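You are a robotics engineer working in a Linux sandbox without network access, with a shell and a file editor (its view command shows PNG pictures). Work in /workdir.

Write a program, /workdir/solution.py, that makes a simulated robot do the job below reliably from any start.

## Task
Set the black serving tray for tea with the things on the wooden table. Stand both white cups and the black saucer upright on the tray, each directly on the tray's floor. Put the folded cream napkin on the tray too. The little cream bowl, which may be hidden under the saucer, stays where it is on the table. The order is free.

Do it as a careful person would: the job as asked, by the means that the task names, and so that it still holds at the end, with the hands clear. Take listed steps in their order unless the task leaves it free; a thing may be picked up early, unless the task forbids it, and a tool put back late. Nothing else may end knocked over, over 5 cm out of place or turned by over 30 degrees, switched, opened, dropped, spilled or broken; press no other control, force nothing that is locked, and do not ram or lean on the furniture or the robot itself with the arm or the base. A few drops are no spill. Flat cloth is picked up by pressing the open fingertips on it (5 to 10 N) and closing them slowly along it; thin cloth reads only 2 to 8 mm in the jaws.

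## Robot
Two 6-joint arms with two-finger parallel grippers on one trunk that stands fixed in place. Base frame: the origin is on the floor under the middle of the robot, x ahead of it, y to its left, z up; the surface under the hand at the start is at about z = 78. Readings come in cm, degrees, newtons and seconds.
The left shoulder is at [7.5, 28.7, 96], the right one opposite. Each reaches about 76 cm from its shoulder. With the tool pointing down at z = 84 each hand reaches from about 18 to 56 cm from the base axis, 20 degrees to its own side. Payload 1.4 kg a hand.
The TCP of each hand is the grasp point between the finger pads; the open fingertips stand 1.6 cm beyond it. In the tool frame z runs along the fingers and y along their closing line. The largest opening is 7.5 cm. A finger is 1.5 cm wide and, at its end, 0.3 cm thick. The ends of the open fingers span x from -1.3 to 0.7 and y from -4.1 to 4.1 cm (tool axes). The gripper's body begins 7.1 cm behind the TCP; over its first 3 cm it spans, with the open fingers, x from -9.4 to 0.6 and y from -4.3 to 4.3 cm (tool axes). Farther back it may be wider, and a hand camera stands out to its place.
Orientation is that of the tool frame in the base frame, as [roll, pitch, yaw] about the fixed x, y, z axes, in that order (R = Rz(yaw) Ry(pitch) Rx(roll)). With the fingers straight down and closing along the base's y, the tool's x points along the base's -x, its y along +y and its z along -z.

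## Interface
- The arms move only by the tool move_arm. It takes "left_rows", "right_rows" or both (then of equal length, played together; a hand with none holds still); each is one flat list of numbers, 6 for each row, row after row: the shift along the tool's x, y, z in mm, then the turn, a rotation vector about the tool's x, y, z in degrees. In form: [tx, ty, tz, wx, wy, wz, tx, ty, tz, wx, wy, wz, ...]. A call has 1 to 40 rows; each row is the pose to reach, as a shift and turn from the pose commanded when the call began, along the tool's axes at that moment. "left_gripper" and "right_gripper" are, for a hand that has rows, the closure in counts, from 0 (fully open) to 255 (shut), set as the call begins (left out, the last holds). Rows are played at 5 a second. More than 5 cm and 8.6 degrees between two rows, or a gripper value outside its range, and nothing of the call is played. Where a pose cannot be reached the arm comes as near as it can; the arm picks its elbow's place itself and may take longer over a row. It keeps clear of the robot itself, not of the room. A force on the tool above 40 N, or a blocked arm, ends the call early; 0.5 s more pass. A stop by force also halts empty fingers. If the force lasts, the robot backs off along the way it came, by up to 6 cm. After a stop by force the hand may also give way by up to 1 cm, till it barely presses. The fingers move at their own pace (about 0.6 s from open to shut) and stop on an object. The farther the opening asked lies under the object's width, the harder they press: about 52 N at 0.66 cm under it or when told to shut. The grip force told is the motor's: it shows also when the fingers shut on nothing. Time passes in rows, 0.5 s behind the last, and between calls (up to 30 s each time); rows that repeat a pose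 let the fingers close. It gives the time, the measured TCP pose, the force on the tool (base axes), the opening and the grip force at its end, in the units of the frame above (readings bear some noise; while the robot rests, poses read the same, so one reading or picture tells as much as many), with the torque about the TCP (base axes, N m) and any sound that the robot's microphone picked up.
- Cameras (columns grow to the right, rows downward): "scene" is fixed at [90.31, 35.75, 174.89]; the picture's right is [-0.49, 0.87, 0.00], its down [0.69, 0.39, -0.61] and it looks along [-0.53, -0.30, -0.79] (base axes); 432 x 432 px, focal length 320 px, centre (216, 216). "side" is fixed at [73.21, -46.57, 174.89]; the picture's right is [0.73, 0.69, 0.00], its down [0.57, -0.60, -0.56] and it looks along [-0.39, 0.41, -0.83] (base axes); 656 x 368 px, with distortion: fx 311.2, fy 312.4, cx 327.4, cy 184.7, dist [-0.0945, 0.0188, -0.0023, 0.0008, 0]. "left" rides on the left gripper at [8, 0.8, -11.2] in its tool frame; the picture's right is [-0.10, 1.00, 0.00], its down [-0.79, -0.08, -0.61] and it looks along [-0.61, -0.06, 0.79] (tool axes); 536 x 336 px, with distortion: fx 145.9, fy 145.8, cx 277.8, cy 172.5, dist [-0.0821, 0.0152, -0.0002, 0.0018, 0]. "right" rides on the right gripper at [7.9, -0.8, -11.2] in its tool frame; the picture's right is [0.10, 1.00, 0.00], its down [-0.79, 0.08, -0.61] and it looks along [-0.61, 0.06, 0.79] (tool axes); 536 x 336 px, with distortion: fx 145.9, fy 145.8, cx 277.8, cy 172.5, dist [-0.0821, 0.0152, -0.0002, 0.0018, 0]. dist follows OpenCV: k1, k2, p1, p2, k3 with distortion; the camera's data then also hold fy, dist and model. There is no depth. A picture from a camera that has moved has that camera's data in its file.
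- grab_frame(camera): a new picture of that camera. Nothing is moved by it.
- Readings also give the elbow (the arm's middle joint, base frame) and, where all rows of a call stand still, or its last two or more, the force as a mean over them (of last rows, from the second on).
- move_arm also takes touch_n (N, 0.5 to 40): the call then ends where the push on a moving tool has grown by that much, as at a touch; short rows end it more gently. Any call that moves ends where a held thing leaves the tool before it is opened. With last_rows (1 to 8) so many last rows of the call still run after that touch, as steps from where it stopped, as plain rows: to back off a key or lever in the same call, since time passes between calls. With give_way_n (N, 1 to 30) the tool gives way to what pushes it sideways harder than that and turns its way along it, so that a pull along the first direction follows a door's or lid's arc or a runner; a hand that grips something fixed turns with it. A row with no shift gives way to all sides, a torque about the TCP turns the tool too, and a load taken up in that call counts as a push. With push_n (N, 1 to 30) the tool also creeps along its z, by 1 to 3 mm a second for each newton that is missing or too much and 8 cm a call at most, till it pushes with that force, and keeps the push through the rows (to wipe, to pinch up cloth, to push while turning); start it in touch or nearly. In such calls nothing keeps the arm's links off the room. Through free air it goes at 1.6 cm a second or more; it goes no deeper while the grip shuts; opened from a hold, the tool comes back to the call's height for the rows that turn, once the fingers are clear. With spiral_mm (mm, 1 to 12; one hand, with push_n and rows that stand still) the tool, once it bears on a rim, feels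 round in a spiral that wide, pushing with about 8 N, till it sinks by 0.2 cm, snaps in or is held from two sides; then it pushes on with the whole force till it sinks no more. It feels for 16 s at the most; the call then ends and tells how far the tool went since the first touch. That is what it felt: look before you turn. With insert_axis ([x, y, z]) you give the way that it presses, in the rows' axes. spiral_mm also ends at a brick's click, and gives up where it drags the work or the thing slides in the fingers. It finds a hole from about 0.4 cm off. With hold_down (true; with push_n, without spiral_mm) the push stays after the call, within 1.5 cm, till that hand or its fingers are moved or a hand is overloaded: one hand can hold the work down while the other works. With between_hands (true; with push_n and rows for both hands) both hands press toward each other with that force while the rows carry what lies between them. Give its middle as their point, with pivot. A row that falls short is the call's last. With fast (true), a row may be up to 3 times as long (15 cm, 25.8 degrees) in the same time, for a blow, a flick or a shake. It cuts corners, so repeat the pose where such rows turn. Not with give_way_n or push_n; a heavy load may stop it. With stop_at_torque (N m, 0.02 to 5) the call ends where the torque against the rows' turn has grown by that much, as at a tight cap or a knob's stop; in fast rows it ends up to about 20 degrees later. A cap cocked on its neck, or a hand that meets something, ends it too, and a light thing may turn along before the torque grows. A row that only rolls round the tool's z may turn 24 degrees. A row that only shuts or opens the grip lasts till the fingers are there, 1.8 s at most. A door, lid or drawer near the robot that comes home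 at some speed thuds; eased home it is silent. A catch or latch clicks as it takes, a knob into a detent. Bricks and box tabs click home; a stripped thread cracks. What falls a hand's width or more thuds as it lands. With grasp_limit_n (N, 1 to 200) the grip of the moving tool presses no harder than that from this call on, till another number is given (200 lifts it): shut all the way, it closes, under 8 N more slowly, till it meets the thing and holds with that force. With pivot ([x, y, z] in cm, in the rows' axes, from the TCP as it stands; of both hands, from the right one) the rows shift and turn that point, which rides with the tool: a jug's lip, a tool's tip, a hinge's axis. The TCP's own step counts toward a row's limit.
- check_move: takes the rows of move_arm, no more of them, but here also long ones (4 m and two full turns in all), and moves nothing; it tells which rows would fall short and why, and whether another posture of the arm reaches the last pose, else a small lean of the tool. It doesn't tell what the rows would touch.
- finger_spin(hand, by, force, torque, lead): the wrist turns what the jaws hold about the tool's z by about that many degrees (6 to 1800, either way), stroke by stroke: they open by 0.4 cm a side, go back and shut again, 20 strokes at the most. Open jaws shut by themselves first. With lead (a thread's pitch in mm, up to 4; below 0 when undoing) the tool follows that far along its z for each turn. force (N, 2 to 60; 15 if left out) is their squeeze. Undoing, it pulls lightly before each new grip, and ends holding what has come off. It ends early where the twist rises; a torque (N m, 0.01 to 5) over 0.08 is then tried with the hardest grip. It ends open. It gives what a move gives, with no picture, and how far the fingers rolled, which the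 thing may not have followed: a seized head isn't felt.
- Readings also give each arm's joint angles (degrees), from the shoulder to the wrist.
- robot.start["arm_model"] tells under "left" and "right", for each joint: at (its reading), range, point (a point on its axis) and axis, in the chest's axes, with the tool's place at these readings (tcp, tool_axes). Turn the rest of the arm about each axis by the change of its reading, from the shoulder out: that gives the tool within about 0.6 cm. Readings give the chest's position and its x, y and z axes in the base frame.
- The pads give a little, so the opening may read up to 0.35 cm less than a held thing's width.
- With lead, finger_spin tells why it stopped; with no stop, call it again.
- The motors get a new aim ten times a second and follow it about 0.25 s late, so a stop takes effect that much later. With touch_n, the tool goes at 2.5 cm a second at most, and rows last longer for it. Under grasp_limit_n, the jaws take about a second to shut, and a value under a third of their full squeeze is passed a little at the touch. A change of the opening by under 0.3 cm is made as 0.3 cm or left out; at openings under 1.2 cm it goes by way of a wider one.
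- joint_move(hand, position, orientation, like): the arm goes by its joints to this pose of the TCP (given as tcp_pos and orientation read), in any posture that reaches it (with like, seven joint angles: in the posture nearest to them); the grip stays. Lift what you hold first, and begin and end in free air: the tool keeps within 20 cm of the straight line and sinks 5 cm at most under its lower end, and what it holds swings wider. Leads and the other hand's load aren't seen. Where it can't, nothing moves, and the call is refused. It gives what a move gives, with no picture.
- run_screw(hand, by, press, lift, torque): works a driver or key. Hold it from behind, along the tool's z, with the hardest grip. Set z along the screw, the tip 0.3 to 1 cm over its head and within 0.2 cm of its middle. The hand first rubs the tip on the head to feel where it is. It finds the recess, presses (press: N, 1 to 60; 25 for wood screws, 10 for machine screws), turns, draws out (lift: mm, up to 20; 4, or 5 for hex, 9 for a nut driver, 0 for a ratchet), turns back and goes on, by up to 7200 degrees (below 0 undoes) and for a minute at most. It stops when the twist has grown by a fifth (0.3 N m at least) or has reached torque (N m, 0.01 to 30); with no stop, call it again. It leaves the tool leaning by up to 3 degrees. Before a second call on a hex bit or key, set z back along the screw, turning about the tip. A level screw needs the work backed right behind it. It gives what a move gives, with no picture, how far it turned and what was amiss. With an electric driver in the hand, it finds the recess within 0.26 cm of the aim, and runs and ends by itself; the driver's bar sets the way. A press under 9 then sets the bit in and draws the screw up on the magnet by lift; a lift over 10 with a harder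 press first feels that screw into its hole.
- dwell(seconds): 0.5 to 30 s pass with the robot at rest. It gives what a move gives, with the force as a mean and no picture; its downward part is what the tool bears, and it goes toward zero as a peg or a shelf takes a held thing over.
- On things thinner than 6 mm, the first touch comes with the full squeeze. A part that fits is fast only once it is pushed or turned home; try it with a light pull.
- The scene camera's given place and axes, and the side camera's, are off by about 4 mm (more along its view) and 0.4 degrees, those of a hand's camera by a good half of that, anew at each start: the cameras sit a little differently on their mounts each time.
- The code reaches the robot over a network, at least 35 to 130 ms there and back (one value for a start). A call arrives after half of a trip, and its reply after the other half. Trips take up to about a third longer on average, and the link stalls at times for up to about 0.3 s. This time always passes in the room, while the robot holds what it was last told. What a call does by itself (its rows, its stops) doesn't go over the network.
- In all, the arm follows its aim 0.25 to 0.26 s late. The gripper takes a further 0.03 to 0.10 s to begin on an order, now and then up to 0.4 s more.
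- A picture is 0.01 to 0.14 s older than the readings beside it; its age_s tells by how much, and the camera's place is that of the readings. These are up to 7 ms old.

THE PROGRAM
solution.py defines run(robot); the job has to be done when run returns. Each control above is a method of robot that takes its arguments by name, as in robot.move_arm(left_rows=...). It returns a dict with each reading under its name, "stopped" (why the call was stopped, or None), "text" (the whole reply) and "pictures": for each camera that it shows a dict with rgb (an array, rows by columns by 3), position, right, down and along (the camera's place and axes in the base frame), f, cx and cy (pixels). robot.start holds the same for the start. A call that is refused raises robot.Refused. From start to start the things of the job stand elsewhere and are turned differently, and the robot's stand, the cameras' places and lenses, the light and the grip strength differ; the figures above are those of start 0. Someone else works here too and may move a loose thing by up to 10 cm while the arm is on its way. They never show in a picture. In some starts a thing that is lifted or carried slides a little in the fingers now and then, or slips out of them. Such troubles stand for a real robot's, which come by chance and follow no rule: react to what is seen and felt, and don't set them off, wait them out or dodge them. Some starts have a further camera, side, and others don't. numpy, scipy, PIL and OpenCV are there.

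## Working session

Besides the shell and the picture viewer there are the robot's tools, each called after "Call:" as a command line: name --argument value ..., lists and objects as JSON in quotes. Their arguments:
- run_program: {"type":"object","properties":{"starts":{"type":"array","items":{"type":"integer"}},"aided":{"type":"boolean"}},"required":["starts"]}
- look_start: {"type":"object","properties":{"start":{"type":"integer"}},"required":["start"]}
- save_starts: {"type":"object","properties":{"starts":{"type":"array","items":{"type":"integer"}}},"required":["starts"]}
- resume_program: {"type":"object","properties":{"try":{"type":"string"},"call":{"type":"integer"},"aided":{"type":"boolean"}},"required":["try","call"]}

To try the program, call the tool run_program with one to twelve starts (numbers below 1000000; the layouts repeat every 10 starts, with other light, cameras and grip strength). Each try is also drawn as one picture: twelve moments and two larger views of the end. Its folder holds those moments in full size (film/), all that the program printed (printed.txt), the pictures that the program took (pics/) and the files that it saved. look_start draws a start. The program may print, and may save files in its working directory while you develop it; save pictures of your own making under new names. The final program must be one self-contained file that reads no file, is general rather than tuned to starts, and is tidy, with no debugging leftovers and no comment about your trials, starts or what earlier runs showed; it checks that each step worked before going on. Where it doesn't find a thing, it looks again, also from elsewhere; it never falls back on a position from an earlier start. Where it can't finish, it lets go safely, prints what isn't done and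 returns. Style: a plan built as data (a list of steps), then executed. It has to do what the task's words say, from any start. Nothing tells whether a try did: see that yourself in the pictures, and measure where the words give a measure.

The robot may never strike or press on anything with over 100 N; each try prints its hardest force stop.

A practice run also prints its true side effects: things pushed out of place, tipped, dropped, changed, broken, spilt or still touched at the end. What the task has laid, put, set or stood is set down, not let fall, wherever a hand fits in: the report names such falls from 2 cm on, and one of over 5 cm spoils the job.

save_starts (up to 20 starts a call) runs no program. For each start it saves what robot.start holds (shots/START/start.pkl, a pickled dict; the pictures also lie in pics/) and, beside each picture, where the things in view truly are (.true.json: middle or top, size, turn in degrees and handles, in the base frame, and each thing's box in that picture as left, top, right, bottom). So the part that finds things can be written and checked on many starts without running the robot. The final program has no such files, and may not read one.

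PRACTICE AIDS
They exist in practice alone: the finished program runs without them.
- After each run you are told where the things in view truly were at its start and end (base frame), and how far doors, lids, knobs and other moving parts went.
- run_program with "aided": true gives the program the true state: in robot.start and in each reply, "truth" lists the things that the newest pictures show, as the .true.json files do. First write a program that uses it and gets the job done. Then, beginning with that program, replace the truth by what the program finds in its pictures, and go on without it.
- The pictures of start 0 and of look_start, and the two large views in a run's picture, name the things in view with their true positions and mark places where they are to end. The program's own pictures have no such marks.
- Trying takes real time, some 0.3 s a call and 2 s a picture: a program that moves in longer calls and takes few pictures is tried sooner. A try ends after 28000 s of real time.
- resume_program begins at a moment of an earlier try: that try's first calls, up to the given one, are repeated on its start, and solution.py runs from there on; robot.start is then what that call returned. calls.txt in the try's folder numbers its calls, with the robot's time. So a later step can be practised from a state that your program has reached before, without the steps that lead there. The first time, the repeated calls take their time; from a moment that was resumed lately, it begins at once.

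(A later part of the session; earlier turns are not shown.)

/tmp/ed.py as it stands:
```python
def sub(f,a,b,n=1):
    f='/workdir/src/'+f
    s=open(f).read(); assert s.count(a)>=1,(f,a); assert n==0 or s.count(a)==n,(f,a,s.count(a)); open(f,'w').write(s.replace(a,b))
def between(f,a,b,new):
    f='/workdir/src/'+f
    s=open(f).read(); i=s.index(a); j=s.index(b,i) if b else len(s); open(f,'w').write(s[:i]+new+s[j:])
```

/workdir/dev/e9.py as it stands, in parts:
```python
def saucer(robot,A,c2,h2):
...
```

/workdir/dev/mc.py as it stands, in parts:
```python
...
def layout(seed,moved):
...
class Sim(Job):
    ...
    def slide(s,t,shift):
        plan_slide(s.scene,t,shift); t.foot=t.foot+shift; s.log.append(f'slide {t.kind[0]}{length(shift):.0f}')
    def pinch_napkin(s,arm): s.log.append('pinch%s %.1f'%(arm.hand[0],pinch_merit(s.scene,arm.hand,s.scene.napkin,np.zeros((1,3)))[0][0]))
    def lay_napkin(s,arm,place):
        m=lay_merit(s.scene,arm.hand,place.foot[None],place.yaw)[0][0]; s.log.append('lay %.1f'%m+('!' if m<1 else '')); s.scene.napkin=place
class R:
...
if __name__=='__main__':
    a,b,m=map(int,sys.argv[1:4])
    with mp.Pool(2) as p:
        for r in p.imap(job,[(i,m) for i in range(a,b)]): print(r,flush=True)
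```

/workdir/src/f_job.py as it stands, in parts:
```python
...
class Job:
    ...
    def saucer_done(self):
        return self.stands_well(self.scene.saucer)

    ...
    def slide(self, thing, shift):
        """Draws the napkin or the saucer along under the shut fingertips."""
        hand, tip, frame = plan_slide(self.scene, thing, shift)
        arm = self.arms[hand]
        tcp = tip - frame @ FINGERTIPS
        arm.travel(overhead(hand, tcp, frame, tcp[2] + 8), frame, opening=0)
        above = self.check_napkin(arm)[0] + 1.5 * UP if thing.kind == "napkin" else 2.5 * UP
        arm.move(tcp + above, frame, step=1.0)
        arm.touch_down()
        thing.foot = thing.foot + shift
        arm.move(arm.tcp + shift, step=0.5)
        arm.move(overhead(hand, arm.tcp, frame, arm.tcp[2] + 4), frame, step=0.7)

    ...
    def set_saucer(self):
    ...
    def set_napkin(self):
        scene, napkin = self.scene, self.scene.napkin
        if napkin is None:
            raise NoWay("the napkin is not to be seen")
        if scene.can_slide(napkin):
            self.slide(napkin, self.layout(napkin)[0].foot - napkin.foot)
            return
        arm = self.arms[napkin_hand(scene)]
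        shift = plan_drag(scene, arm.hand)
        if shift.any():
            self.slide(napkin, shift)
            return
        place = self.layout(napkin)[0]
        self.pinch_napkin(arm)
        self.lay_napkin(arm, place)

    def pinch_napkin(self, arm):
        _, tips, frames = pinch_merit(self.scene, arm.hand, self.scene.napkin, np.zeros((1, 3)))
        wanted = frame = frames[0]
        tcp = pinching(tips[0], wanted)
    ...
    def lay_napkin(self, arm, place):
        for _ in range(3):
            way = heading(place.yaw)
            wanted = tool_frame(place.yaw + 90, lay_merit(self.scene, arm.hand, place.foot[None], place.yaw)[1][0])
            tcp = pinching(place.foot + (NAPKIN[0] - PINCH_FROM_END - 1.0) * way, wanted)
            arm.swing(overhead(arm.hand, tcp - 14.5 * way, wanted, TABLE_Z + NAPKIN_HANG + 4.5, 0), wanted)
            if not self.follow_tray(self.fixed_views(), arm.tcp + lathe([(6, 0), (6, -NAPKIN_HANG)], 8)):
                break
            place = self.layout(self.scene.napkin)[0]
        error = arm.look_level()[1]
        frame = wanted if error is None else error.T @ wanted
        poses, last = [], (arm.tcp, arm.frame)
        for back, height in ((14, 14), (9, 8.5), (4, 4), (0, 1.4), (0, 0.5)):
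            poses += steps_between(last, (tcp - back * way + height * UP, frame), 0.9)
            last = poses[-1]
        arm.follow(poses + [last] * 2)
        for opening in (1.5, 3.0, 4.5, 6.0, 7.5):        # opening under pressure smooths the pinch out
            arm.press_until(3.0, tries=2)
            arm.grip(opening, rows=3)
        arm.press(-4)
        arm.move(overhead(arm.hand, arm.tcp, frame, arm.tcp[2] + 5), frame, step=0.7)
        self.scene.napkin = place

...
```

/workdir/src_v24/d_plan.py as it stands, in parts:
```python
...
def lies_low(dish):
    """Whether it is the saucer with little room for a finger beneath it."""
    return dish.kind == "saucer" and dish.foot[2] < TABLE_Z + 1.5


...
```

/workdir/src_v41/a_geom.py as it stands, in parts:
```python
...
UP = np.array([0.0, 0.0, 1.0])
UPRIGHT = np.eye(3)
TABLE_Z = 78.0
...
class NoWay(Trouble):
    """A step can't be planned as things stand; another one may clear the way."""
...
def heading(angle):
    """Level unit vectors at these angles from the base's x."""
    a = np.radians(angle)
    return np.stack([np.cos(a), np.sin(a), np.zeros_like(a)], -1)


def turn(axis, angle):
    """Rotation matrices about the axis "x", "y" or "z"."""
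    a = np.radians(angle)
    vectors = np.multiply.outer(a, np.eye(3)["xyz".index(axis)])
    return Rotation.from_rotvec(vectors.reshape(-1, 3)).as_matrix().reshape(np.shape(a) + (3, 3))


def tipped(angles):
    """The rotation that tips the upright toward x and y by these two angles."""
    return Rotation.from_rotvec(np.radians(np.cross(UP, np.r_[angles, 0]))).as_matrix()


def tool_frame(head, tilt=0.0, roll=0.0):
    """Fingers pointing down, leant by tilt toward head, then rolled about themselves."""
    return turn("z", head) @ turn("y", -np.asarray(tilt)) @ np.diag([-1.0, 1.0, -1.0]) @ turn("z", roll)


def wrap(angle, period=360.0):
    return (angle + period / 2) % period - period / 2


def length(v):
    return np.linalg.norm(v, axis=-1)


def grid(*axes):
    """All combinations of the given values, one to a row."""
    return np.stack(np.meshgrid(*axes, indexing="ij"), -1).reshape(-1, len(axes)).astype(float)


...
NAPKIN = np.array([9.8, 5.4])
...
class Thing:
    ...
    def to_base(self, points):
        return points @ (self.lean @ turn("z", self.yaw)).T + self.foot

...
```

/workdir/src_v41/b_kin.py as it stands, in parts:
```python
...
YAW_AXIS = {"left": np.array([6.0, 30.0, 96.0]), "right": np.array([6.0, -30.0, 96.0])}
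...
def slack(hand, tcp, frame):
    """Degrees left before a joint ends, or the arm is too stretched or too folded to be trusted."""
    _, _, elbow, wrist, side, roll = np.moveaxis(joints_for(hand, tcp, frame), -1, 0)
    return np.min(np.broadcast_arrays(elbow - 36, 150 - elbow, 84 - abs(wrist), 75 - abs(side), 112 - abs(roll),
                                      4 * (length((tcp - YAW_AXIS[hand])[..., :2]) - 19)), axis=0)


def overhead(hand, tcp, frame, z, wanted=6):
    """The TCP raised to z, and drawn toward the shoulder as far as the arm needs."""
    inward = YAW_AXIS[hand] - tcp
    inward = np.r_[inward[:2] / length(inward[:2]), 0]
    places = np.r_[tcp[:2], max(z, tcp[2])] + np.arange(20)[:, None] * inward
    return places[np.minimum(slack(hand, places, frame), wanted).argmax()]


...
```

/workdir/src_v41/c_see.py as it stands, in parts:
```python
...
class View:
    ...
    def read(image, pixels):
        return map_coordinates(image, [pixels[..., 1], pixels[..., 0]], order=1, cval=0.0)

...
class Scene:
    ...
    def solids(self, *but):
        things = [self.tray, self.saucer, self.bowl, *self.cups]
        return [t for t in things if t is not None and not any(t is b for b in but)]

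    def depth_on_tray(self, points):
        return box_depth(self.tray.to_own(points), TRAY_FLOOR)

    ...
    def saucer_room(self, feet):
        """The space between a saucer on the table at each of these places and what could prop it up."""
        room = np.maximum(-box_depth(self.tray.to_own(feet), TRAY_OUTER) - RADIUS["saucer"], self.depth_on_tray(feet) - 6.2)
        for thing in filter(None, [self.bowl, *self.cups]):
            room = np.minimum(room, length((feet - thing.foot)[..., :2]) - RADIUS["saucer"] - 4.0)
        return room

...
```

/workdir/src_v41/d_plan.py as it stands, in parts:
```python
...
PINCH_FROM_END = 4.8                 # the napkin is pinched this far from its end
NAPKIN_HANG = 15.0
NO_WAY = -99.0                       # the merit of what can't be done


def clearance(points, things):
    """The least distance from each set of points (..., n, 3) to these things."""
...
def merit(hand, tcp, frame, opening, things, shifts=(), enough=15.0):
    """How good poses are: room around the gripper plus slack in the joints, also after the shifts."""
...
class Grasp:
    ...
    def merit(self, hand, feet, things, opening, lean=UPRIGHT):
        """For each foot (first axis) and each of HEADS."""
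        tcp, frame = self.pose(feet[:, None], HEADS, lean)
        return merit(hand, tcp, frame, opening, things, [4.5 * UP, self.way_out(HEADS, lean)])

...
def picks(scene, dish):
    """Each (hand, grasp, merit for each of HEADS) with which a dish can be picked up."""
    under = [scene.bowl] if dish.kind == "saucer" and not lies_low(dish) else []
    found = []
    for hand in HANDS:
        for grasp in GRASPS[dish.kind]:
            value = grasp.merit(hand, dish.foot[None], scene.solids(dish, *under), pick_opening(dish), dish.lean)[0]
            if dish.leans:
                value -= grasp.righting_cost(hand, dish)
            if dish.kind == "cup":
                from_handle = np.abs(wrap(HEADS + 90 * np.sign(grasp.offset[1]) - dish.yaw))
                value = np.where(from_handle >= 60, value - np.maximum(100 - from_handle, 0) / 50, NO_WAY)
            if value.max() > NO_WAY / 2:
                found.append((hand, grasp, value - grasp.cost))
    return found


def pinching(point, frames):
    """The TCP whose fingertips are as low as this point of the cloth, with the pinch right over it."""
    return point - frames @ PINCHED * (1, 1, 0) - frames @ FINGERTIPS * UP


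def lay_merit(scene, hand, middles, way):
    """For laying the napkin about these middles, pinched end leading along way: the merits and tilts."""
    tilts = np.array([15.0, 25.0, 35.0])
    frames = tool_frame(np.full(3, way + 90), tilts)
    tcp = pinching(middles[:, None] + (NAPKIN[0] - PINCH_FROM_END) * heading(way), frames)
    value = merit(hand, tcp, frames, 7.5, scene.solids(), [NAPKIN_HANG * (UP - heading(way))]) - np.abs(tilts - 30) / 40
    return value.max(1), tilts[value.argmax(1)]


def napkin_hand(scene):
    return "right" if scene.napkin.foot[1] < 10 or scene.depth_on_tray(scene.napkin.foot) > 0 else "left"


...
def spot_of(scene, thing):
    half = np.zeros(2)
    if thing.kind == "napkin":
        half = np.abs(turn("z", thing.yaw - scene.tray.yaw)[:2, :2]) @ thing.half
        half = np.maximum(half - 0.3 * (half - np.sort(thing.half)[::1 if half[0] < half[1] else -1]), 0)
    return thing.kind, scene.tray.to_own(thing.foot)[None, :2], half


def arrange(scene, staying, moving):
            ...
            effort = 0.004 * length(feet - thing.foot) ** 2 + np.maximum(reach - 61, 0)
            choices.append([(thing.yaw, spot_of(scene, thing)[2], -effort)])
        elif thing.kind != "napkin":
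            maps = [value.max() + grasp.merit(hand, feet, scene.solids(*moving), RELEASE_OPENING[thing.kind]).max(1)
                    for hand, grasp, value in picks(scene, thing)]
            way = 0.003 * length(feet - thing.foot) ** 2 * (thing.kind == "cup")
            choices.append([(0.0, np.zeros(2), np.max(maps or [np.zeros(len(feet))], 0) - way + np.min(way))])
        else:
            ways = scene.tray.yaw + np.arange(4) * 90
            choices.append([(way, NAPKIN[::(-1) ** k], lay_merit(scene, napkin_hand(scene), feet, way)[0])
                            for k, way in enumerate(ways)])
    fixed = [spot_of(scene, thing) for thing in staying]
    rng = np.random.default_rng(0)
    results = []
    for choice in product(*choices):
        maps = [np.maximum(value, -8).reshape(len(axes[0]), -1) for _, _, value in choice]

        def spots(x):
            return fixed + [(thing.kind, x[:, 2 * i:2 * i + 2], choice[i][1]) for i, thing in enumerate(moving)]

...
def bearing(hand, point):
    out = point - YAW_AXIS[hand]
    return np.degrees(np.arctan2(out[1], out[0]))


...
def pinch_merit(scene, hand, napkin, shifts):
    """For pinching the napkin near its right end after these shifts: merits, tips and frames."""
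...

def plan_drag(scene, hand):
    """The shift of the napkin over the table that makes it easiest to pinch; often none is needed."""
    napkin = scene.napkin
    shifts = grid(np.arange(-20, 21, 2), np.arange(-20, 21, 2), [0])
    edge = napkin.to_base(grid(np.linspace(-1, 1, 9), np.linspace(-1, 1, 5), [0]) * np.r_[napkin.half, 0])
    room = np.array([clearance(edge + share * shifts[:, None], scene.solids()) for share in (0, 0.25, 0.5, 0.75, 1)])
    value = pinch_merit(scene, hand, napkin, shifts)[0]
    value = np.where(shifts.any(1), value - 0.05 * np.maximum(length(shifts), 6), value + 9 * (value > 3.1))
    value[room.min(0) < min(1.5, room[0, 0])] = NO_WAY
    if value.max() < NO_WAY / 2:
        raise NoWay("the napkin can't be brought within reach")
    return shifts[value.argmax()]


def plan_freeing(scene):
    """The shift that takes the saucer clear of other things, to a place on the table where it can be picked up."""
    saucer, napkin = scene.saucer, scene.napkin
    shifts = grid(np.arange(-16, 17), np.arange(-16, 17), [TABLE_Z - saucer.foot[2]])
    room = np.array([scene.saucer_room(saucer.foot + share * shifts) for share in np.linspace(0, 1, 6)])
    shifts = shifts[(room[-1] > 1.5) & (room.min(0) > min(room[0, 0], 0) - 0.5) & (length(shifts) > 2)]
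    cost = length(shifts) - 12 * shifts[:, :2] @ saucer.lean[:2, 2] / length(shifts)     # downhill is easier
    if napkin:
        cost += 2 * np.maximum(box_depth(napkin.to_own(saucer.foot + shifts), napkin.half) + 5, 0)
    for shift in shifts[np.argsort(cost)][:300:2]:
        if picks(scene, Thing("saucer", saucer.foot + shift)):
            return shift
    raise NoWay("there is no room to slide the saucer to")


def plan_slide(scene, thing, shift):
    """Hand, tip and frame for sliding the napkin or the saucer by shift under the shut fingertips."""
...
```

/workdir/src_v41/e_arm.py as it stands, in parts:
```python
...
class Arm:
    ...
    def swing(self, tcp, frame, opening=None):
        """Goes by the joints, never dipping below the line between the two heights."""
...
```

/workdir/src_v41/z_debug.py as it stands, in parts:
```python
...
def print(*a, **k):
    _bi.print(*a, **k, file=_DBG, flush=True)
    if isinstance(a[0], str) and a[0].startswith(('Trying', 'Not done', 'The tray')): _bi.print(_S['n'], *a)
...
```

```bash
cd /workdir; export OMP_NUM_THREADS=1 OPENBLAS_NUM_THREADS=1; python3 - <<'E'
exec(open('/tmp/ed.py').read())
between('d_plan.py','def lay_merit(','def napkin_hand','''def lay_merit(scene, hand, middles, way):
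    """For laying the napkin about these middles, pinched end leading along way: the merits and LAY_TILTS."""
    tilts, more = LAY_TILTS.T
    frames = tool_frame(np.full(len(tilts), way + 90), tilts)
    tcp = pinching(middles[:, None] + (NAPKIN[0] - PINCH_FROM_END) * heading(way), frames)
    ease = slack(hand, tcp + NAPKIN_HANG * (UP - heading(way)), frames @ turn("y", -more))
    value = merit(hand, tcp, frames, 7.5, scene.solids()) + np.where(ease >= 0, np.minimum(ease - 15, 0) / 10, NO_WAY)
    value -= np.abs(tilts - 30) / 40 + more / 8
    return value.max(1), LAY_TILTS[value.argmax(1)]


''')
sub('d_plan.py','''NAPKIN_HANG = 15.0
''','''NAPKIN_HANG = 15.0
LAY_TILTS = grid([15, 25, 35], [0, 10, 20])          # the hand's tilt as it lays the napkin, and how much more before
DRAGS = grid(np.arange(-20, 21, 2), np.arange(-20, 21, 2), [0])
''')
between('d_plan.py','def plan_drag(','def plan_freeing','''def drag_merits(scene, hand, napkin):
    """For each of DRAGS: how good it is for pinching the napkin, and whether the way is free."""
    edge = napkin.to_base(grid(np.linspace(-1, 1, 9), np.linspace(-1, 1, 5), [0]) * np.r_[napkin.half, 0])
    room = np.array([clearance(edge + share * DRAGS[:, None], scene.solids()) for share in (0, 0.25, 0.5, 0.75, 1)])
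    free = room.min(0) >= min(1.5, room[0, 0])
    value = pinch_merit(scene, hand, napkin, DRAGS)[0]
    value = np.where(DRAGS.any(1), value - 0.05 * np.maximum(length(DRAGS), 6), value + 9 * (value > 3.1))
    return np.where(free, value, NO_WAY), free


def plan_drag(scene, hand):
    """The shift over the table that makes the napkin easiest to pinch, or the first of two; often none is needed."""
    napkin = scene.napkin
    value, free = drag_merits(scene, hand, napkin)
    if value.max() > NO_WAY / 2:
        return DRAGS[value.argmax()]
    reach = length((napkin.foot + DRAGS - YAW_AXIS[hand])[:, :2])
    for shift in sorted(DRAGS[free & (length(DRAGS) > 5) & (reach < SLIDE_REACH)], key=length):
        if drag_merits(scene, hand, replace(napkin, foot=napkin.foot + shift))[0].max() > 1.5:
            return shift
    raise NoWay("the napkin can't be brought within reach")


''')
sub('d_plan.py','''NO_WAY = -99.0 ''','''SLIDE_REACH = 72.0
NO_WAY = -99.0 ''')
sub('d_plan.py','''            if value.max() > NO_WAY / 2:
                found.append''','''            if lies_low(dish):       # the hand comes in low, and needs more room
                value = np.where(value > 2.7, value, NO_WAY)
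            if value.max() > NO_WAY / 2:
                found.append''')
sub('f_job.py','''        hand, tip, frame = plan_slide(self.scene, thing, shift)
''','''        try:
            hand, tip, frame = plan_slide(self.scene, thing, shift)
        except NoWay:
            shift = shift / 2
            hand, tip, frame = plan_slide(self.scene, thing, shift)
''')
between('f_job.py','''        place = self.layout(napkin)[0]
        self.pinch_napkin''','''    def pinch_napkin''','''        place = self.layout(napkin)[0]
        if lay_merit(scene, arm.hand, place.foot[None], place.yaw)[0][0] < NO_WAY / 2:
            raise NoWay("the hand can't reach a free place for the napkin")
        self.pinch_napkin(arm)
        self.lay_napkin(arm, place)

''')
sub('f_job.py','''            wanted = tool_frame(place.yaw + 90, lay_merit(self.scene, arm.hand, place.foot[None], place.yaw)[1][0])
''','''            tilt, more = lay_merit(self.scene, arm.hand, place.foot[None], place.yaw)[1][0]
            wanted, hanging = tool_frame(place.yaw + 90, tilt), tool_frame(place.yaw + 90, tilt + more)
''')
sub('f_job.py','''arm.swing(overhead(arm.hand, tcp - 14.5 * way, wanted, TABLE_Z + NAPKIN_HANG + 4.5, 0), wanted)''','''arm.swing(overhead(arm.hand, tcp - 14.5 * way, hanging, TABLE_Z + NAPKIN_HANG + 4.5, 0), hanging)''')
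sub('f_job.py','''(tcp - back * way + height * UP, frame), 0.9)''','''(tcp - back * way + height * UP, frame @ turn("y", -more * back / 14)), 0.9)''')
s=open('/workdir/dev/mc.py').read()
s=s.replace("plan_slide(s.scene,t,shift); t.foot=t.foot+shift;","""try: plan_slide(s.scene,t,shift)
        except NoWay: shift=shift/2; plan_slide(s.scene,t,shift)
        t.foot=t.foot+shift*(np.random.uniform(0.75,1),np.random.uniform(0.75,1),1);""")
s=s.replace("""m=lay_merit(s.scene,arm.hand,place.foot[None],place.yaw)[0][0]; s.log.append('lay %.1f'%m""","""m,tl=lay_merit(s.scene,arm.hand,place.foot[None],place.yaw); m=m[0]; s.log.append('lay %.1f+%d'%(m,tl[0,1])""")
s=s.replace("    a,b,m=map(int,sys.argv[1:4])\n","    L=eval(sys.argv[1])\n").replace("[(i,m) for i in range(a,b)]","L")
open('/workdir/dev/mc.py','w').write(s)
E
cat src/z_debug.py | sed -n 1,104p; timeout 550 python3 dev/mc.py '[(i,0) for i in (37,54,62,109,119,158,179,183)]+[(i,1) for i in (340,346,361,362,364,401,433,463,314,330,363,365,375,381,415,420,486,491)]' | cut -c1-400
```

```text
# ======== development hooks
import pickle as _pk, inspect as _in, time as _tm
np.set_printoptions(precision=1, suppress=True, linewidth=170)
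import builtins as _bi
_DBG = open('dbg.txt', 'w')
def print(*a, **k):
    _bi.print(*a, **k, file=_DBG, flush=True)
    if isinstance(a[0], str) and a[0].startswith(('Trying', 'Not done', 'The tray')): _bi.print(_S['n'], *a)
_LOG = []; _S = {'n': 0, 'truth': {}}
def _who():
    return '<'.join([f.function for f in _in.stack()[2:9] if f.function not in ('send', 'follow', '_run', 'run', 'w', '<listcomp>') and not f.function.startswith('_')][:2])
def _true(name):
    t = _S['truth'].get(name)
    if not t or 'centre' not in t: return None
    if name == 'napkin': return np.r_[np.mean(t['corners'], 0)[:2], t['top_z'], t['lies_open'] * 100]
    p = np.array(t['centre'], float)
    if 'cup' in name: p = p - 1.35 * heading(t['yaw'])
    if t['tilt'] == 0: p[2] = t['foot_top_z'][0]
    else: p[2] -= t['size'][2] / 2
    return np.r_[p, t['yaw'], t['tilt']]
class _Spy:
    def __init__(s, robot): s.r = robot; s.start = robot.start; s.Refused = robot.Refused; s.note(robot.start, True)
    def note(s, r, quiet=False):
        old = {n: _true(n) for n in ('saucer', 'large cup', 'small cup', 'napkin', 'serving tray', 'tasting bowl')}
        for t in r.get('truth') or []: _S['truth'][t['name']] = t
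        out = ''
        for n in ('saucer', 'large cup', 'small cup', 'napkin', 'serving tray', 'tasting bowl'):
            a, b = old.get(n), _true(n)
            if b is not None and a is not None and (np.abs(a - b)[:3].max() > 0.25 or abs(a[-1] - b[-1]) > 1.5): out += f' [{n} {b}]'
        return out
    def move_arm(s, **k):
        r = s.r.move_arm(**k); _S['n'] += 1; h = 'left' if 'left_rows' in k else 'right'
        extra = [l[:110] for l in r['text'].split('\n') if 'reach' in l or 'sound' in l or 'stop' in l]
        print(_S['n'], h[0], _who(), 't%.0f' % r['time'], np.array(r[h + '_tcp_pos']), 'el%.0f' % r[h + '_joint angles'][3], 'Fz', r[h + '_force'][2], 'w', r[h + '_width'], s.note(r), *extra)
        _LOG.append(('move', _S['n'], {k: v for k, v in r.items() if k != 'text'})); return r
    def grab_frame(s, **k):
        r = s.r.grab_frame(**k); _S['n'] += 1; o = s.note(r)
        if o: print(_S['n'], 'pic', o)
        _LOG.append(('pic', _S['n'], k['camera'], r['pictures'][k['camera']], dict(_S['truth']), _who())); return r
    def __getattr__(s, n): return getattr(s.r, n)
def _err(th):
    names = {'cup': ['large cup', 'small cup'], 'tray': ['serving tray'], 'bowl': ['tasting bowl']}.get(th.kind, [th.kind])
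    ts = [t for t in map(_true, names) if t is not None]
    if not ts: return ''
    t = min(ts, key=lambda t: length(t[:2] - th.foot[:2]))
    return 'e%s' % (th.foot - t[:3])[:2 if th.kind == 'napkin' else 3] + (' y%.0f' % wrap(th.yaw - t[3], 360 if th.kind == 'cup' else 180) if th.kind in ('cup', 'tray') else '')
def _wrap(name, after):
    f = globals()[name]
    def w(*a, **k):
        r = f(*a, **k); after(r, *a); return r
    globals()[name] = w
_wrap('read_scene', lambda r, *a: print(_S['n'], 'SCENE', *['%s%s %s' % (t.kind, t.foot, _err(t)) + (' h%s y%.0f' % (t.half, t.yaw) if t.kind == 'napkin' else '') + (' LEANS %s' % np.degrees(np.arcsin(t.lean[:2, 2])) if t.leans else '') for t in (r.tray, r.saucer, r.napkin, r.bowl, *r.cups) if t], sep=' | '))
def _fd(r, v, g, span, *a):
    print('   ', _S['n'], 'DISH', r.thing.foot, _err(r.thing), Rotation.from_matrix(r.thing.lean).as_rotvec(degrees=True)[:2], 'q%.2f s%.2f' % (r.quality, r.seen)); _LOG.append(('dish', _S['n'], g.kind, g.foot.copy(), r.thing.foot.copy()))
_wrap('fit_dish', _fd)
_wrap('plumb_error', lambda r, *a: print('   ', _S['n'], 'PLUMB', None if r is None else Rotation.from_matrix(r).as_rotvec(degrees=True)[:2]))
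_wrap('arrange', lambda r, *a: print('    ARRANGE', *['%s%s' % (t.kind, t.foot[:2]) + ('y%.0f' % t.yaw if t.kind == 'napkin' else '') for t in r[0]], 'gap %.1f' % r[1]))
_wrap('plan_transfer', lambda r, *a: print('    TRANSFER', r.hand, 'tilt %.0f' % np.degrees(np.arccos(-r.grasp.frame[2, 2])), r.grasp.offset, r.pick_head, r.place_head))
_wrap('plan_drag', lambda r, *a: print('    DRAG', r))
_wrap('carry_path', lambda r, *a: print('    CARRY top %.1f' % (max(p[0][2] for p in r) - a[2][0][2])))
_wrap('held_error', lambda r, v, o, k, f: print('    HELD', r, 'true', _err(Thing(k, f))))
_cn = Job.check_napkin
def _check(s, arm):
    r = _cn(s, arm); print('    NAPKIN shift', r[0], _err(replace(s.scene.napkin, foot=s.scene.napkin.foot + r[0]))); return r
Job.check_napkin = _check
_rd = Job.release_dish
def _release(arm, grasp, foot, head):
    _LOG.append(('hover', _S['n'], grasp.kind, foot.copy(), head, grasp.offset.copy())); print('    PLACE', foot); _rd(arm, grasp, foot, head)
Job.release_dish = staticmethod(_release)
_run = run
def run(robot):
    try: _run(_Spy(robot))
    finally: _pk.dump(_LOG, open('log.pkl', 'wb'))
DROPS = {'cup': 0, 'saucer': 0}; SKIP = ()
_follow = Arm.follow; _bring = Job.bring_dish
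def _bring2(s, arm, dish, plan, foot):
    _S['carry'] = (s, dish, plan); _S.setdefault('rng', np.random.default_rng(int(abs(s.scene.tray.foot[0]) * 1e4)))
    return _bring(s, arm, dish, plan, foot)
def _follow2(s, poses, opening=None):
    if _in.stack()[1].function == 'bring_dish' and DROPS.get(_S['carry'][1].kind):
        job, dish, plan = _S['carry']; rng = _S['rng']
        own = -plan.grasp.frame.T @ plan.grasp.offset
        depth = np.array([job.scene.depth_on_tray(p + f @ own) for p, f in poses])
        want = rng.uniform(-3.0, 2.0) if dish.kind == 'cup' else rng.uniform(-6, 4)
        i = int(np.abs(depth - want).argmin())
        if dish.kind == 'saucer' and rng.random() < 0.35:
            i = int(rng.integers(1, 4)); want = depth[i]
        if abs(depth[i] - want) < 1.5 and i > 0:
            DROPS[dish.kind] -= 1
            _follow(s, poses[:i + 1]); _follow(s, poses[i:i + 1] * 2, 1.4 if dish.kind == 'cup' else 3.0); s.grip(0, rows=1)
            raise Trouble(f'LET GO at depth {depth[i]:.1f}')
    return _follow(s, poses, opening)
Job.bring_dish = _bring2; Arm.follow = _follow2
PLAN[:] = [p for i, p in enumerate(PLAN) if i not in SKIP]
_wrap('plan_freeing', lambda r, *a: print('    FREE', r))
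_wrap('plan_slide', lambda r, s, t, sh: print('    SLIDE', t.kind, r[0], r[1], sh))
NO_SIDE = False
_init = Job.__init__
def _init2(s, robot):
    _init(s, robot)
    if NO_SIDE: s.cameras = ['scene']
Job.__init__ = _init2
OK   gap 1.7 (37, 0) tray [53. -1.] 84 cups [[48.0, 45.0], [29.0, -42.0]] sa [ 53. -35.]  | sr t57 r3.5 s21>r3.4 s17 p17 | slide n6 | slide n14 | pinchr 4.2 | lay 3.9+0 | cl t9 r9.0 s40>r3.4 s30 p22 | cr t9 r9.0 s15>r2.6 s31 p20 8s 
OK   gap 1.7 (54, 0) tray [54. -6.] 79 cups [[55.0, 30.0], [39.0, -45.0]] sa [ 53. -40.]  | sr t57 r1.7 s18>r3.8 s41 p18 | slide n6 | slide n14 | pinchr 3.4 | lay 3.9+0 | cl t21 r9.0 s40>r3.2 s46 p33 | cr t21 r5.8 s24>r2.7 s25 p17 8s 
OK   gap 0.9 (62, 0) tray [55.  6.] 7 cups [[59.0, 37.0], [38.0, -39.0]] sa [ 53. -35.]  | sr t57 r3.4 s21>r2.8 s22 p21 | slide n11 | pinchr 3.9 | lay 2.2+10 | cl t9 r9.0 s25>r5.3 s33 p18 | cr t21 r9.0 s16>r5.6 s25 p19 7s 
OK   gap 1.0 (109, 0) tray [57.  6.] 3 cups [[42.0, 31.0], [34.0, -24.0]] sa [ 53. -35.]  | sr t57 r2.1 s19>r3.6 s17 p17 | slide n11 | pinchr 3.9 | lay 1.4+20 | cl t30 r4.8 s25>r3.3 s42 p29 | cl t40 r9.0 s22>r2.6 s37 p18 8s 
OK   gap 1.0 (119, 0) tray [54. 11.] 99 cups [[38.0, 43.0], [34.0, -19.0]] sa [ 53. -30.]  | sr t57 r7.9 s27>r3.7 s19 p19 | slide n13 | pinchr 3.3 | lay 1.0+20! | cl t9 r5.8 s32>r3.3 s37 p30 | cl t40 r9.0 s42>r2.6 s32 p28 9s 
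OK   gap 1.0 (158, 0) tray [55.  9.] 8 cups [[61.0, 40.0], [28.0, -22.0]] sa [ 53. -30.]  | sl t57 r3.8 s18>r3.7 s21 p18 | slide n13 | pinchr 3.3 | lay 1.4+20 | cl t21 r9.0 s25>r6.0 s48 p19 | cl t30 r9.0 s30>r2.5 s31 p24 10s 
OK   gap 0.3 (179, 0) tray [54. 13.] 8 cups [[35.0, 39.0], [26.0, -20.0]] sa [ 48. -30.]  | sl t57 r3.3 s23>r4.3 s18 p18 | slide n6 | pinchr 4.2 | lay 0.1+20! | cl t30 r9.0 s12>r3.2 s28 p17 | cl t21 r9.0 s30>r2.7 s40 p25 10s 
OK   gap 0.7 (183, 0) tray [53. 10.] 99 cups [[50.0, 48.0], [26.0, -28.0]] sa [ 48. -30.]  | sr t57 r4.2 s20>r2.5 s31 p20 | slide n6 | pinchr 4.2 | lay 1.9+10 | cl t9 r9.0 s31>r3.9 s30 p21 | cl t40 r9.0 s27>r3.0 s25 p20 8s 
OK   gap 0.8 (340, 1) tray [51. 11.] 106 cups [[51.0, 48.0], [34.0, -30.0]] sa [ 53. -30.] 2 [ 7. -1.] | sl t57 r3.0 s17>r2.7 s38 p17 | slide n9 | slide n10 | pinchr 3.9 | lay 1.2+20 | cl t9 r9.0 s35>r3.0 s34 p28 | cr t21 r9.0 s15>r5.0 s31 p20 10s 
OK   gap 1.7 (346, 1) tray [52. -6.] 83 cups [[43.0, 28.0], [37.0, -39.0]] sa [ 53. -40.] 0 [-4. -6.] | sr t57 r3.1 s18>r3.7 s40 p18 | slide n6 | slide n13 | pinchr 3.6 | lay 3.9+0 | cl t9 r5.2 s40>r2.5 s28 p22 | cr t21 r8.6 s39>r3.3 s36 p30 9s 
OK   gap 1.7 (361, 1) tray [49. -5.] 94 cups [[52.0, 34.0], [32.0, -45.0]] sa [ 53. -40.] 0 [-8.  3.] | sr t57 r2.1 s21>r3.7 s26 p21 | slide n6 | slide n10 | slide n7 | pinchr 3.5 | lay 3.9+0 | cl t21 r9.0 s36>r2.9 s50 p29 | cr t9 r9.0 s38>r6.1 s37 p31 11s 
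OK   gap 1.7 (362, 1) tray [51. -5.] 90 cups [[47.0, 33.0], [31.0, -43.0]] sa [ 53. -40.] 0 [-6. -5.] | sr t57 r2.1 s28>r2.8 s18 p18 | slide n6 | slide n10 | slide n6 | pinchr 3.5 | lay 3.9+0 | cl t9 r9.0 s45>r2.9 s28 p21 | cr t9 r9.0 s38>r2.8 s39 p31 10s 
OK   gap 1.8 (364, 1) tray [53. -7.] 78 cups [[46.0, 25.0], [34.0, -36.0]] sa [ 53. -40.] 0 [-8. -6.] | sr t57 r5.6 s18>r3.9 s42 p18 | slide n6 | slide n6 | slide n27 | slide n6 | pinchr 4.3 | lay 3.9+0 | cl t21 r2.5 s44>r3.1 s44 p37 | cr t9 r9.0 s18>r2.8 s36 p23 11s 
OK   gap 1.7 (401, 1) tray [47. -1.] 104 cups [[51.0, 42.0], [34.0, -39.0]] sa [ 53. -35.] 2 [3. 9.] | sr t57 r2.1 s19>r3.7 s28 p19 | slide n6 | slide n6 | slide n13 | slide n4 | pinchr 3.7 | lay 3.9+0 | cl t9 r9.0 s28>r2.8 s34 p27 | cr t9 r9.0 s15>r2.6 s42 p20 13s 
OK   gap 0.9 (433, 1) tray [52. -5.] 100 cups [[38.0, 29.0], [32.0, -32.0]] sa [ 53. -40.] 2 [6. 5.] | sr t57 r6.0 s21>r2.9 s28 p21 | slide n6 | slide n13 | slide n7 | pinchr 3.1 | lay 3.2+0 | cl t21 r7.0 s36>r3.5 s44 p36 | cr t9 r9.0 s22>r4.3 s37 p27 11s 
OK   gap 1.7 (463, 1) tray [45.  6.] 101 cups [[43.0, 35.0], [34.0, -29.0]] sa [ 53. -30.] 2 [-1.  9.] | sr t57 r3.3 s21>r3.7 s27 p21 | slide n6 | slide n19 | slide n3 | pinchr 4.0 | lay 3.9+0 | cl t9 r3.3 s36>r3.0 s42 p35 | cr t21 r9.0 s28>r3.7 s33 p28 14s 
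OK   gap 0.7 (314, 1) tray [56.  9.] 91 cups [[57.0, 46.0], [27.0, -29.0]] sa [ 53. -30.] 2 [-7. -3.] | sr t57 r2.7 s27>r2.5 s24 p24 | pinchr 3.3 | lay 0.4+20! | cl t21 r8.4 s26>r4.0 s46 p20 | cl t40 r9.0 s21>r2.8 s24 p16 6s 
OK   gap 1.0 (330, 1) tray [58. 11.] 102 cups [[38.0, 39.0], [27.0, -31.0]] sa [ 53. -30.] 0 [-4.  2.] | sr t57 r4.6 s21>r3.7 s23 p21 | slide n13 | pinchr 3.8 | lay 1.0+20! | cl t9 r3.5 s34>r4.1 s27 p21 | cl t48 r9.0 s23>r3.5 s25 p19 6s 
OK   gap 0.6 (363, 1) tray [58.  8.] 105 cups [[46.0, 41.0], [35.0, -30.0]] sa [ 53. -30.] 0 [ 3. -7.] | sl t57 r2.5 s22>r2.7 s42 p22 | slide n13 | pinchr 3.8 | lay 1.1+20 | cl t21 r9.0 s39>r2.7 s25 p19 | cr t21 r7.9 s33>r3.1 s26 p20 7s 
OK   gap 1.0 (365, 1) tray [55.  9.] 96 cups [[45.0, 49.0], [38.0, -29.0]] sa [ 53. -30.] 0 [7. 3.] | sr t57 r3.8 s21>r3.7 s29 p21 | slide n13 | pinchr 4.2 | lay 1.0+20! | cl t9 r9.0 s39>r4.7 s30 p23 | cr t40 r9.0 s13>r4.3 s18 p13 7s 
OK   gap 1.1 (375, 1) tray [58.  8.] 96 cups [[50.0, 35.0], [31.0, -20.0]] sa [ 53. -30.] 0 [-9. -2.] | sr t57 r7.7 s27>r3.7 s22 p22 | slide n13 | pinchr 4.2 | lay 1.0+20! | cl t9 r2.6 s42>r2.6 s32 p25 | cl t48 r9.0 s39>r4.2 s19 p15 9s 
OK   gap 0.5 (381, 1) tray [54. 12.] 12 cups [[39.0, 41.0], [25.0, -33.0]] sa [ 48. -30.] 1 [ 3. -7.] | sl t57 r4.7 s30>r3.8 s22 p22 | slide n6 | pinchr 4.2 | lay 1.4+20 | cl t30 r9.0 s18>r4.6 s26 p19 | cl t48 r9.0 s22>r2.7 s31 p18 8s 
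OK   gap 0.9 (415, 1) tray [54. 11.] 12 cups [[58.0, 46.0], [34.0, -34.0]] sa [ 53. -30.] 1 [-5. -6.] | sl t57 r3.9 s18>r3.7 s20 p18 | slide n11 | pinchr 3.6 | lay 1.4+20 | cl t21 r9.0 s30>r5.9 s51 p23 | cr t30 r9.0 s7>r5.8 s23 p7 7s 
FAIL gap 0.9 (420, 1) tray [59. 13.] 5 cups [[55.0, 34.0], [36.0, -28.0]] sa [ 53. -30.] 1 [1. 9.] | sr t57 r4.1 s21>r2.8 s22 p21 | slide n11 | cl t21 r7.9 s28>r3.0 s34 p22 | cr t30 r7.0 s26>r2.2 s27 p21 10s ['Not done: lay the napkin on the tray.', "Trying to lay the napkin on the tray: the hand can't reach a free place for the napkin."]
FAIL gap 1.7 (486, 1) tray [59.  9.] 85 cups [[43.0, 41.0], [33.0, -24.0]] sa [ 53. -30.] 0 [6. 0.] | sl t57 r2.1 s17>r3.2 s33 p17 | slide n13 | cl t21 r3.0 s39>r2.8 s41 p36 | cr t9 r9.0 s15>r1.7 s22 p18 11s ['Not done: lay the napkin on the tray.', "Trying to lay the napkin on the tray: the hand can't reach a free place for the napkin."]
OK   gap 1.3 (491, 1) tray [60.  6.] 5 cups [[47.0, 34.0], [34.0, -23.0]] sa [ 53. -30.] 2 [ 6. -7.] | sl t57 r2.1 s22>r2.5 s24 p22 | slide n14 | pinchr 4.0 | lay 0.7+20! | cl t48 r6.8 s18>r2.1 s21 p16 | cl t30 r6.0 s21>r2.3 s25 p15 6s 
```

```bash
cd /workdir; export OMP_NUM_THREADS=1 OPENBLAS_NUM_THREADS=1; python3 - <<'E'
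exec(open('/tmp/ed.py').read())
between('d_plan.py','''            ways = scene.tray.yaw + np.arange(4) * 90''','''    fixed = [spot_of''','''            hand, square = napkin_hand(scene), scene.tray.yaw + np.arange(4) * 90
            askew = square + 15 * np.sign(wrap(bearing(hand, scene.tray.foot) - 90 - square))     # reaches farther
            ways = [(way, spot_of(scene, Thing("napkin", thing.foot, way))[2], lay_merit(scene, hand, feet, way)[0] - cost)
                    for yaws, cost in ((square, 0), (askew, 1.5)) for way in yaws]
            choices.append([way for way in ways if way[2].max() > NO_WAY / 2] or ways[:1])
''')
s=open('/workdir/dev/mc.py').read()
s=s.replace("'lay %.1f+%d'%(m,tl[0,1])","'lay %.1f+%d sk%d'%(m,tl[0,1],wrap(place.yaw-s.scene.tray.yaw,90).round())")
open('/workdir/dev/mc.py','w').write(s)
E
timeout 550 python3 dev/mc.py '[(i,0) for i in (0,1,2,3,4,5,62,109,119,158,179,183)]+[(i,1) for i in (314,330,363,365,375,381,415,420,486,491)]' | cut -c1-400
cat > /tmp/l3.py <<'E'
src=open('/workdir/dev/mc.py').read().split("if __name__")[0]; exec(src)
def j(i):
    sc,_=layout(i,0); rng=np.random.default_rng(i); np.random.seed(i)
    a,b=sc.saucer.foot,sc.tray.foot
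    while True:
        f=a+rng.uniform(0.15,0.75)*(b-a)+np.r_[rng.normal(0,3,2),0]; f[2]=78
        if length((f-sc.bowl.foot)[:2])>7 and sc.depth_on_tray(f)<-2 and min(length(f-c.foot) for c in sc.cups)>12: break
    sc.saucer=Thing('saucer',f)
    if sc.saucer_room(f)<-0.5:
        d=(f-sc.bowl.foot) if length(f-sc.bowl.foot)<11.5 else f-sc.tray.foot
        sc.saucer.lean=tipped(15*d[:2]/length(d[:2])); f[2]=79
    sim=Sim(sc); err=''
    def slide(t,shift):
        Sim.slide(sim,t,shift)
        if sc.saucer_room(t.foot)>-0.5: t.lean=UPRIGHT; t.foot[2]=78
    sim.slide=slide
    for k in range(6):
        try: sim.set_saucer()
        except NoWay as e: err=str(e); break
        if sim.saucer_done(): break
    return f'{i} {sim.saucer_done()} {f[:2].round(0)} tray {b[:2].round(0)} {sc.tray.yaw:.0f} {sim.log} {err}'
with mp.Pool(2) as p: Rr=p.map(j,range(int(sys.argv[1])))
print(sum('True' in r for r in Rr),len(Rr),np.bincount([r.count('slide s') for r in Rr]))
for r in Rr:
    if 'False' in r or r.count('slide s')>2: print(r)
import re
print(np.sort([float(m) for r in Rr for m in re.findall(r't57 r([\d.]+) ',r)])[:25])
E
timeout 400 python3 /tmp/l3.py 100
```

```text
OK   gap 1.2 (0, 0) tray [40. -2.] 11 cups [[54.0, 39.0], [29.0, -25.0]] sa [ 48. -35.]  | sr t57 r2.3 s18>r4.0 s25 p18 | slide n6 | pinchr 4.2 | lay 3.9+0 sk0 | cl t9 r9.0 s35>r2.4 s14 p14 | cr t21 r2.5 s21>r4.1 s22 p19 15s 
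OK   gap 0.8 (1, 0) tray [50.  1.] 100 cups [[44.0, 36.0], [32.0, -40.0]] sa [ 53. -35.]  | sr t57 r2.2 s21>r3.7 s21 p21 | slide n13 | pinchr 4.1 | lay 3.3+0 sk0 | cl t9 r9.0 s40>r2.5 s32 p25 | cr t21 r9.0 s16>r2.6 s31 p16 8s 
OK   gap 1.2 (2, 0) tray [40.  1.] 3 cups [[49.0, 27.0], [25.0, -36.0]] sa [ 48. -40.]  | sr t57 r3.9 s21>r3.1 s19 p19 | slide n6 | pinchr 4.2 | lay 3.9+0 sk0 | cl t9 r9.0 s42>r2.9 s17 p17 | cr t9 r9.0 s17>r3.0 s43 p17 10s 
OK   gap 1.7 (3, 0) tray [39.  1.] 76 cups [[42.0, 32.0], [31.0, -47.0]] sa [ 48. -40.]  | sr t57 r2.7 s17>r2.6 s19 p18 | slide n6 | pinchr 4.2 | lay 3.9+0 sk0 | cl t9 r2.5 s42>r2.8 s29 p22 | cr t21 r9.0 s16>r2.6 s23 p16 11s 
OK   gap 0.9 (4, 0) tray [50. 13.] 94 cups [[46.0, 47.0], [38.0, -28.0]] sa [ 53. -30.]  | sr t57 r4.2 s21>r3.7 s26 p21 | slide n13 | pinchr 3.9 | lay 3.3+0 sk0 | cl t9 r6.0 s38>r2.8 s43 p31 | cr t30 r9.0 s16>r2.8 s31 p21 8s 
OK   gap 1.7 (5, 0) tray [56.  8.] 75 cups [[46.0, 41.0], [27.0, -19.0]] sa [ 53. -30.]  | sr t57 r9.0 s27>r3.7 s24 p24 | slide n22 | pinchr 3.6 | lay 3.9+0 sk0 | cl t9 r4.1 s44>r3.3 s33 p27 | cl t9 r9.0 s27>r2.6 s32 p19 9s 
OK   gap 0.9 (62, 0) tray [55.  6.] 7 cups [[59.0, 37.0], [38.0, -39.0]] sa [ 53. -35.]  | sr t57 r3.4 s21>r2.9 s22 p21 | slide n11 | pinchr 3.8 | lay 2.2+10 sk0 | cl t9 r9.0 s25>r5.3 s33 p18 | cr t21 r9.0 s16>r6.1 s24 p17 7s 
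OK   gap 1.0 (109, 0) tray [57.  6.] 3 cups [[42.0, 31.0], [34.0, -24.0]] sa [ 53. -35.]  | sr t57 r2.1 s19>r3.6 s18 p18 | slide n11 | pinchr 4.3 | lay 1.4+20 sk0 | cl t30 r4.8 s25>r3.3 s42 p29 | cl t40 r9.0 s22>r2.6 s37 p18 8s 
OK   gap 1.1 (119, 0) tray [54. 11.] 99 cups [[38.0, 43.0], [34.0, -19.0]] sa [ 53. -30.]  | sr t57 r7.9 s27>r3.6 s19 p19 | slide n13 | pinchr 3.5 | lay 1.0+20 sk0! | cl t9 r5.8 s32>r3.2 s37 p30 | cl t40 r9.0 s42>r2.6 s32 p28 8s 
OK   gap 1.0 (158, 0) tray [55.  9.] 8 cups [[61.0, 40.0], [28.0, -22.0]] sa [ 53. -30.]  | sl t57 r3.8 s18>r3.7 s21 p18 | slide n13 | slide n3 | pinchr 4.3 | lay 1.4+20 sk0 | cl t21 r9.0 s25>r6.0 s48 p19 | cl t30 r9.0 s30>r2.4 s31 p24 11s 
OK   gap 0.8 (179, 0) tray [54. 13.] 8 cups [[35.0, 39.0], [26.0, -20.0]] sa [ 48. -30.]  | sr t57 r2.3 s17>r4.3 s17 p17 | slide n6 | pinchr 4.2 | lay -0.1+20 sk0! | cl t9 r9.0 s17>r3.1 s18 p18 | cl t21 r9.0 s30>r2.4 s31 p24 10s 
OK   gap 1.0 (183, 0) tray [53. 10.] 99 cups [[50.0, 48.0], [26.0, -28.0]] sa [ 48. -30.]  | sr t57 r4.2 s20>r3.7 s28 p20 | slide n6 | pinchr 4.2 | lay 1.8+10 sk0 | cl t9 r9.0 s31>r4.8 s31 p23 | cl t40 r9.0 s27>r3.8 s25 p21 8s 
OK   gap 0.9 (314, 1) tray [56.  9.] 91 cups [[57.0, 46.0], [27.0, -29.0]] sa [ 53. -30.] 2 [-7. -3.] | sr t57 r2.7 s27>r3.7 s21 p21 | pinchr 3.3 | lay 0.3+20 sk0! | cl t21 r8.4 s26>r4.2 s52 p20 | cl t40 r9.0 s21>r3.2 s23 p16 7s 
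OK   gap 1.0 (330, 1) tray [58. 11.] 102 cups [[38.0, 39.0], [27.0, -31.0]] sa [ 53. -30.] 0 [-4.  2.] | sr t57 r4.6 s21>r3.7 s23 p21 | slide n13 | slide n3 | pinchr 4.3 | lay 1.0+20 sk0! | cl t9 r3.5 s34>r4.0 s28 p21 | cl t48 r9.0 s23>r3.4 s25 p19 6s 
OK   gap 0.7 (363, 1) tray [58.  8.] 105 cups [[46.0, 41.0], [35.0, -30.0]] sa [ 53. -30.] 0 [ 3. -7.] | sl t57 r2.5 s22>r2.8 s43 p22 | slide n13 | pinchr 3.4 | lay 1.1+20 sk0 | cl t21 r9.0 s39>r2.7 s25 p18 | cr t21 r7.9 s33>r3.1 s26 p20 6s 
OK   gap 1.1 (365, 1) tray [55.  9.] 96 cups [[45.0, 49.0], [38.0, -29.0]] sa [ 53. -30.] 0 [7. 3.] | sr t57 r3.8 s21>r3.7 s29 p21 | slide n13 | pinchr 3.5 | lay 1.0+20 sk0! | cl t9 r9.0 s39>r4.6 s31 p23 | cr t40 r9.0 s13>r4.3 s18 p13 7s 
OK   gap 1.0 (375, 1) tray [58.  8.] 96 cups [[50.0, 35.0], [31.0, -20.0]] sa [ 53. -30.] 0 [-9. -2.] | sr t57 r7.7 s27>r3.7 s22 p22 | slide n13 | pinchr 4.1 | lay 1.0+20 sk0! | cl t9 r2.6 s42>r2.6 s32 p25 | cl t48 r9.0 s39>r4.2 s19 p15 7s 
OK   gap 0.8 (381, 1) tray [54. 12.] 12 cups [[39.0, 41.0], [25.0, -33.0]] sa [ 48. -30.] 1 [ 3. -7.] | sl t57 r4.7 s30>r3.6 s19 p19 | slide n6 | pinchr 4.2 | lay 1.4+20 sk0 | cl t9 r9.0 s28>r2.9 s17 p17 | cr t40 r9.0 s13>r3.3 s27 p13 8s 
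OK   gap 0.9 (415, 1) tray [54. 11.] 12 cups [[58.0, 46.0], [34.0, -34.0]] sa [ 53. -30.] 1 [-5. -6.] | sl t57 r3.9 s18>r3.7 s20 p18 | slide n11 | pinchr 4.3 | lay 1.4+20 sk0 | cl t21 r9.0 s30>r5.9 s51 p23 | cr t30 r9.0 s7>r5.8 s24 p7 6s 
FAIL gap 1.2 (420, 1) tray [59. 13.] 5 cups [[55.0, 34.0], [36.0, -28.0]] sa [ 53. -30.] 1 [1. 9.] | sl t57 r3.4 s17>r2.9 s29 p17 | slide n11 | cl t40 r2.6 s24>r2.6 s24 p19 | cr t30 r7.0 s26>r2.5 s23 p17 | cl t30 r4.9 s33>r2.7 s41 p28 14s ['Not done: lay the napkin on the tray.', "Trying to lay the napkin on the tray: the hand can't reach a free place for the napkin."]
OK   gap 0.3 (486, 1) tray [59.  9.] 85 cups [[43.0, 41.0], [33.0, -24.0]] sa [ 53. -30.] 0 [6. 0.] | sr t57 r3.7 s27>r3.7 s20 p20 | slide n13 | pinchr 3.6 | lay -0.2+20 sk15! | cl t21 r3.4 s48>r5.2 s39 p34 | cl t48 r9.0 s48>r3.9 s20 p16 7s 
OK   gap 0.8 (491, 1) tray [60.  6.] 5 cups [[47.0, 34.0], [34.0, -23.0]] sa [ 53. -30.] 2 [ 6. -7.] | sr t57 r2.1 s21>r3.8 s26 p21 | slide n14 | slide n6 | pinchr 4.3 | lay 1.0+20 sk0! | cl t21 r7.5 s46>r5.7 s32 p27 | cl t40 r6.2 s34>r2.8 s23 p18 7s 
94 100 [21 66 13]
24 False [ 52. -30.] tray [48. -1.] 2 [] there is no room to slide the saucer to
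34 False [ 50. -27.] tray [57. -5.] -1 [] there is no room to slide the saucer to
43 False [ 48. -19.] tray [40. -2.] 3 [] there is no room to slide the saucer to
46 False [ 43. -16.] tray [41.  6.] 15 [] there is no room to slide the saucer to
74 False [ 46. -11.] tray [44.  7.] -2 [] there is no room to slide the saucer to
97 False [ 48. -25.] tray [48.  3.] 79 [] there is no room to slide the saucer to
[1.2 1.3 1.3 1.3 1.3 1.4 1.4 1.4 1.5 1.7 1.8 2.  2.  2.  2.1 2.2 2.3 2.3 2.3 2.4 2.4 2.4 2.4 2.5 2.5]
```

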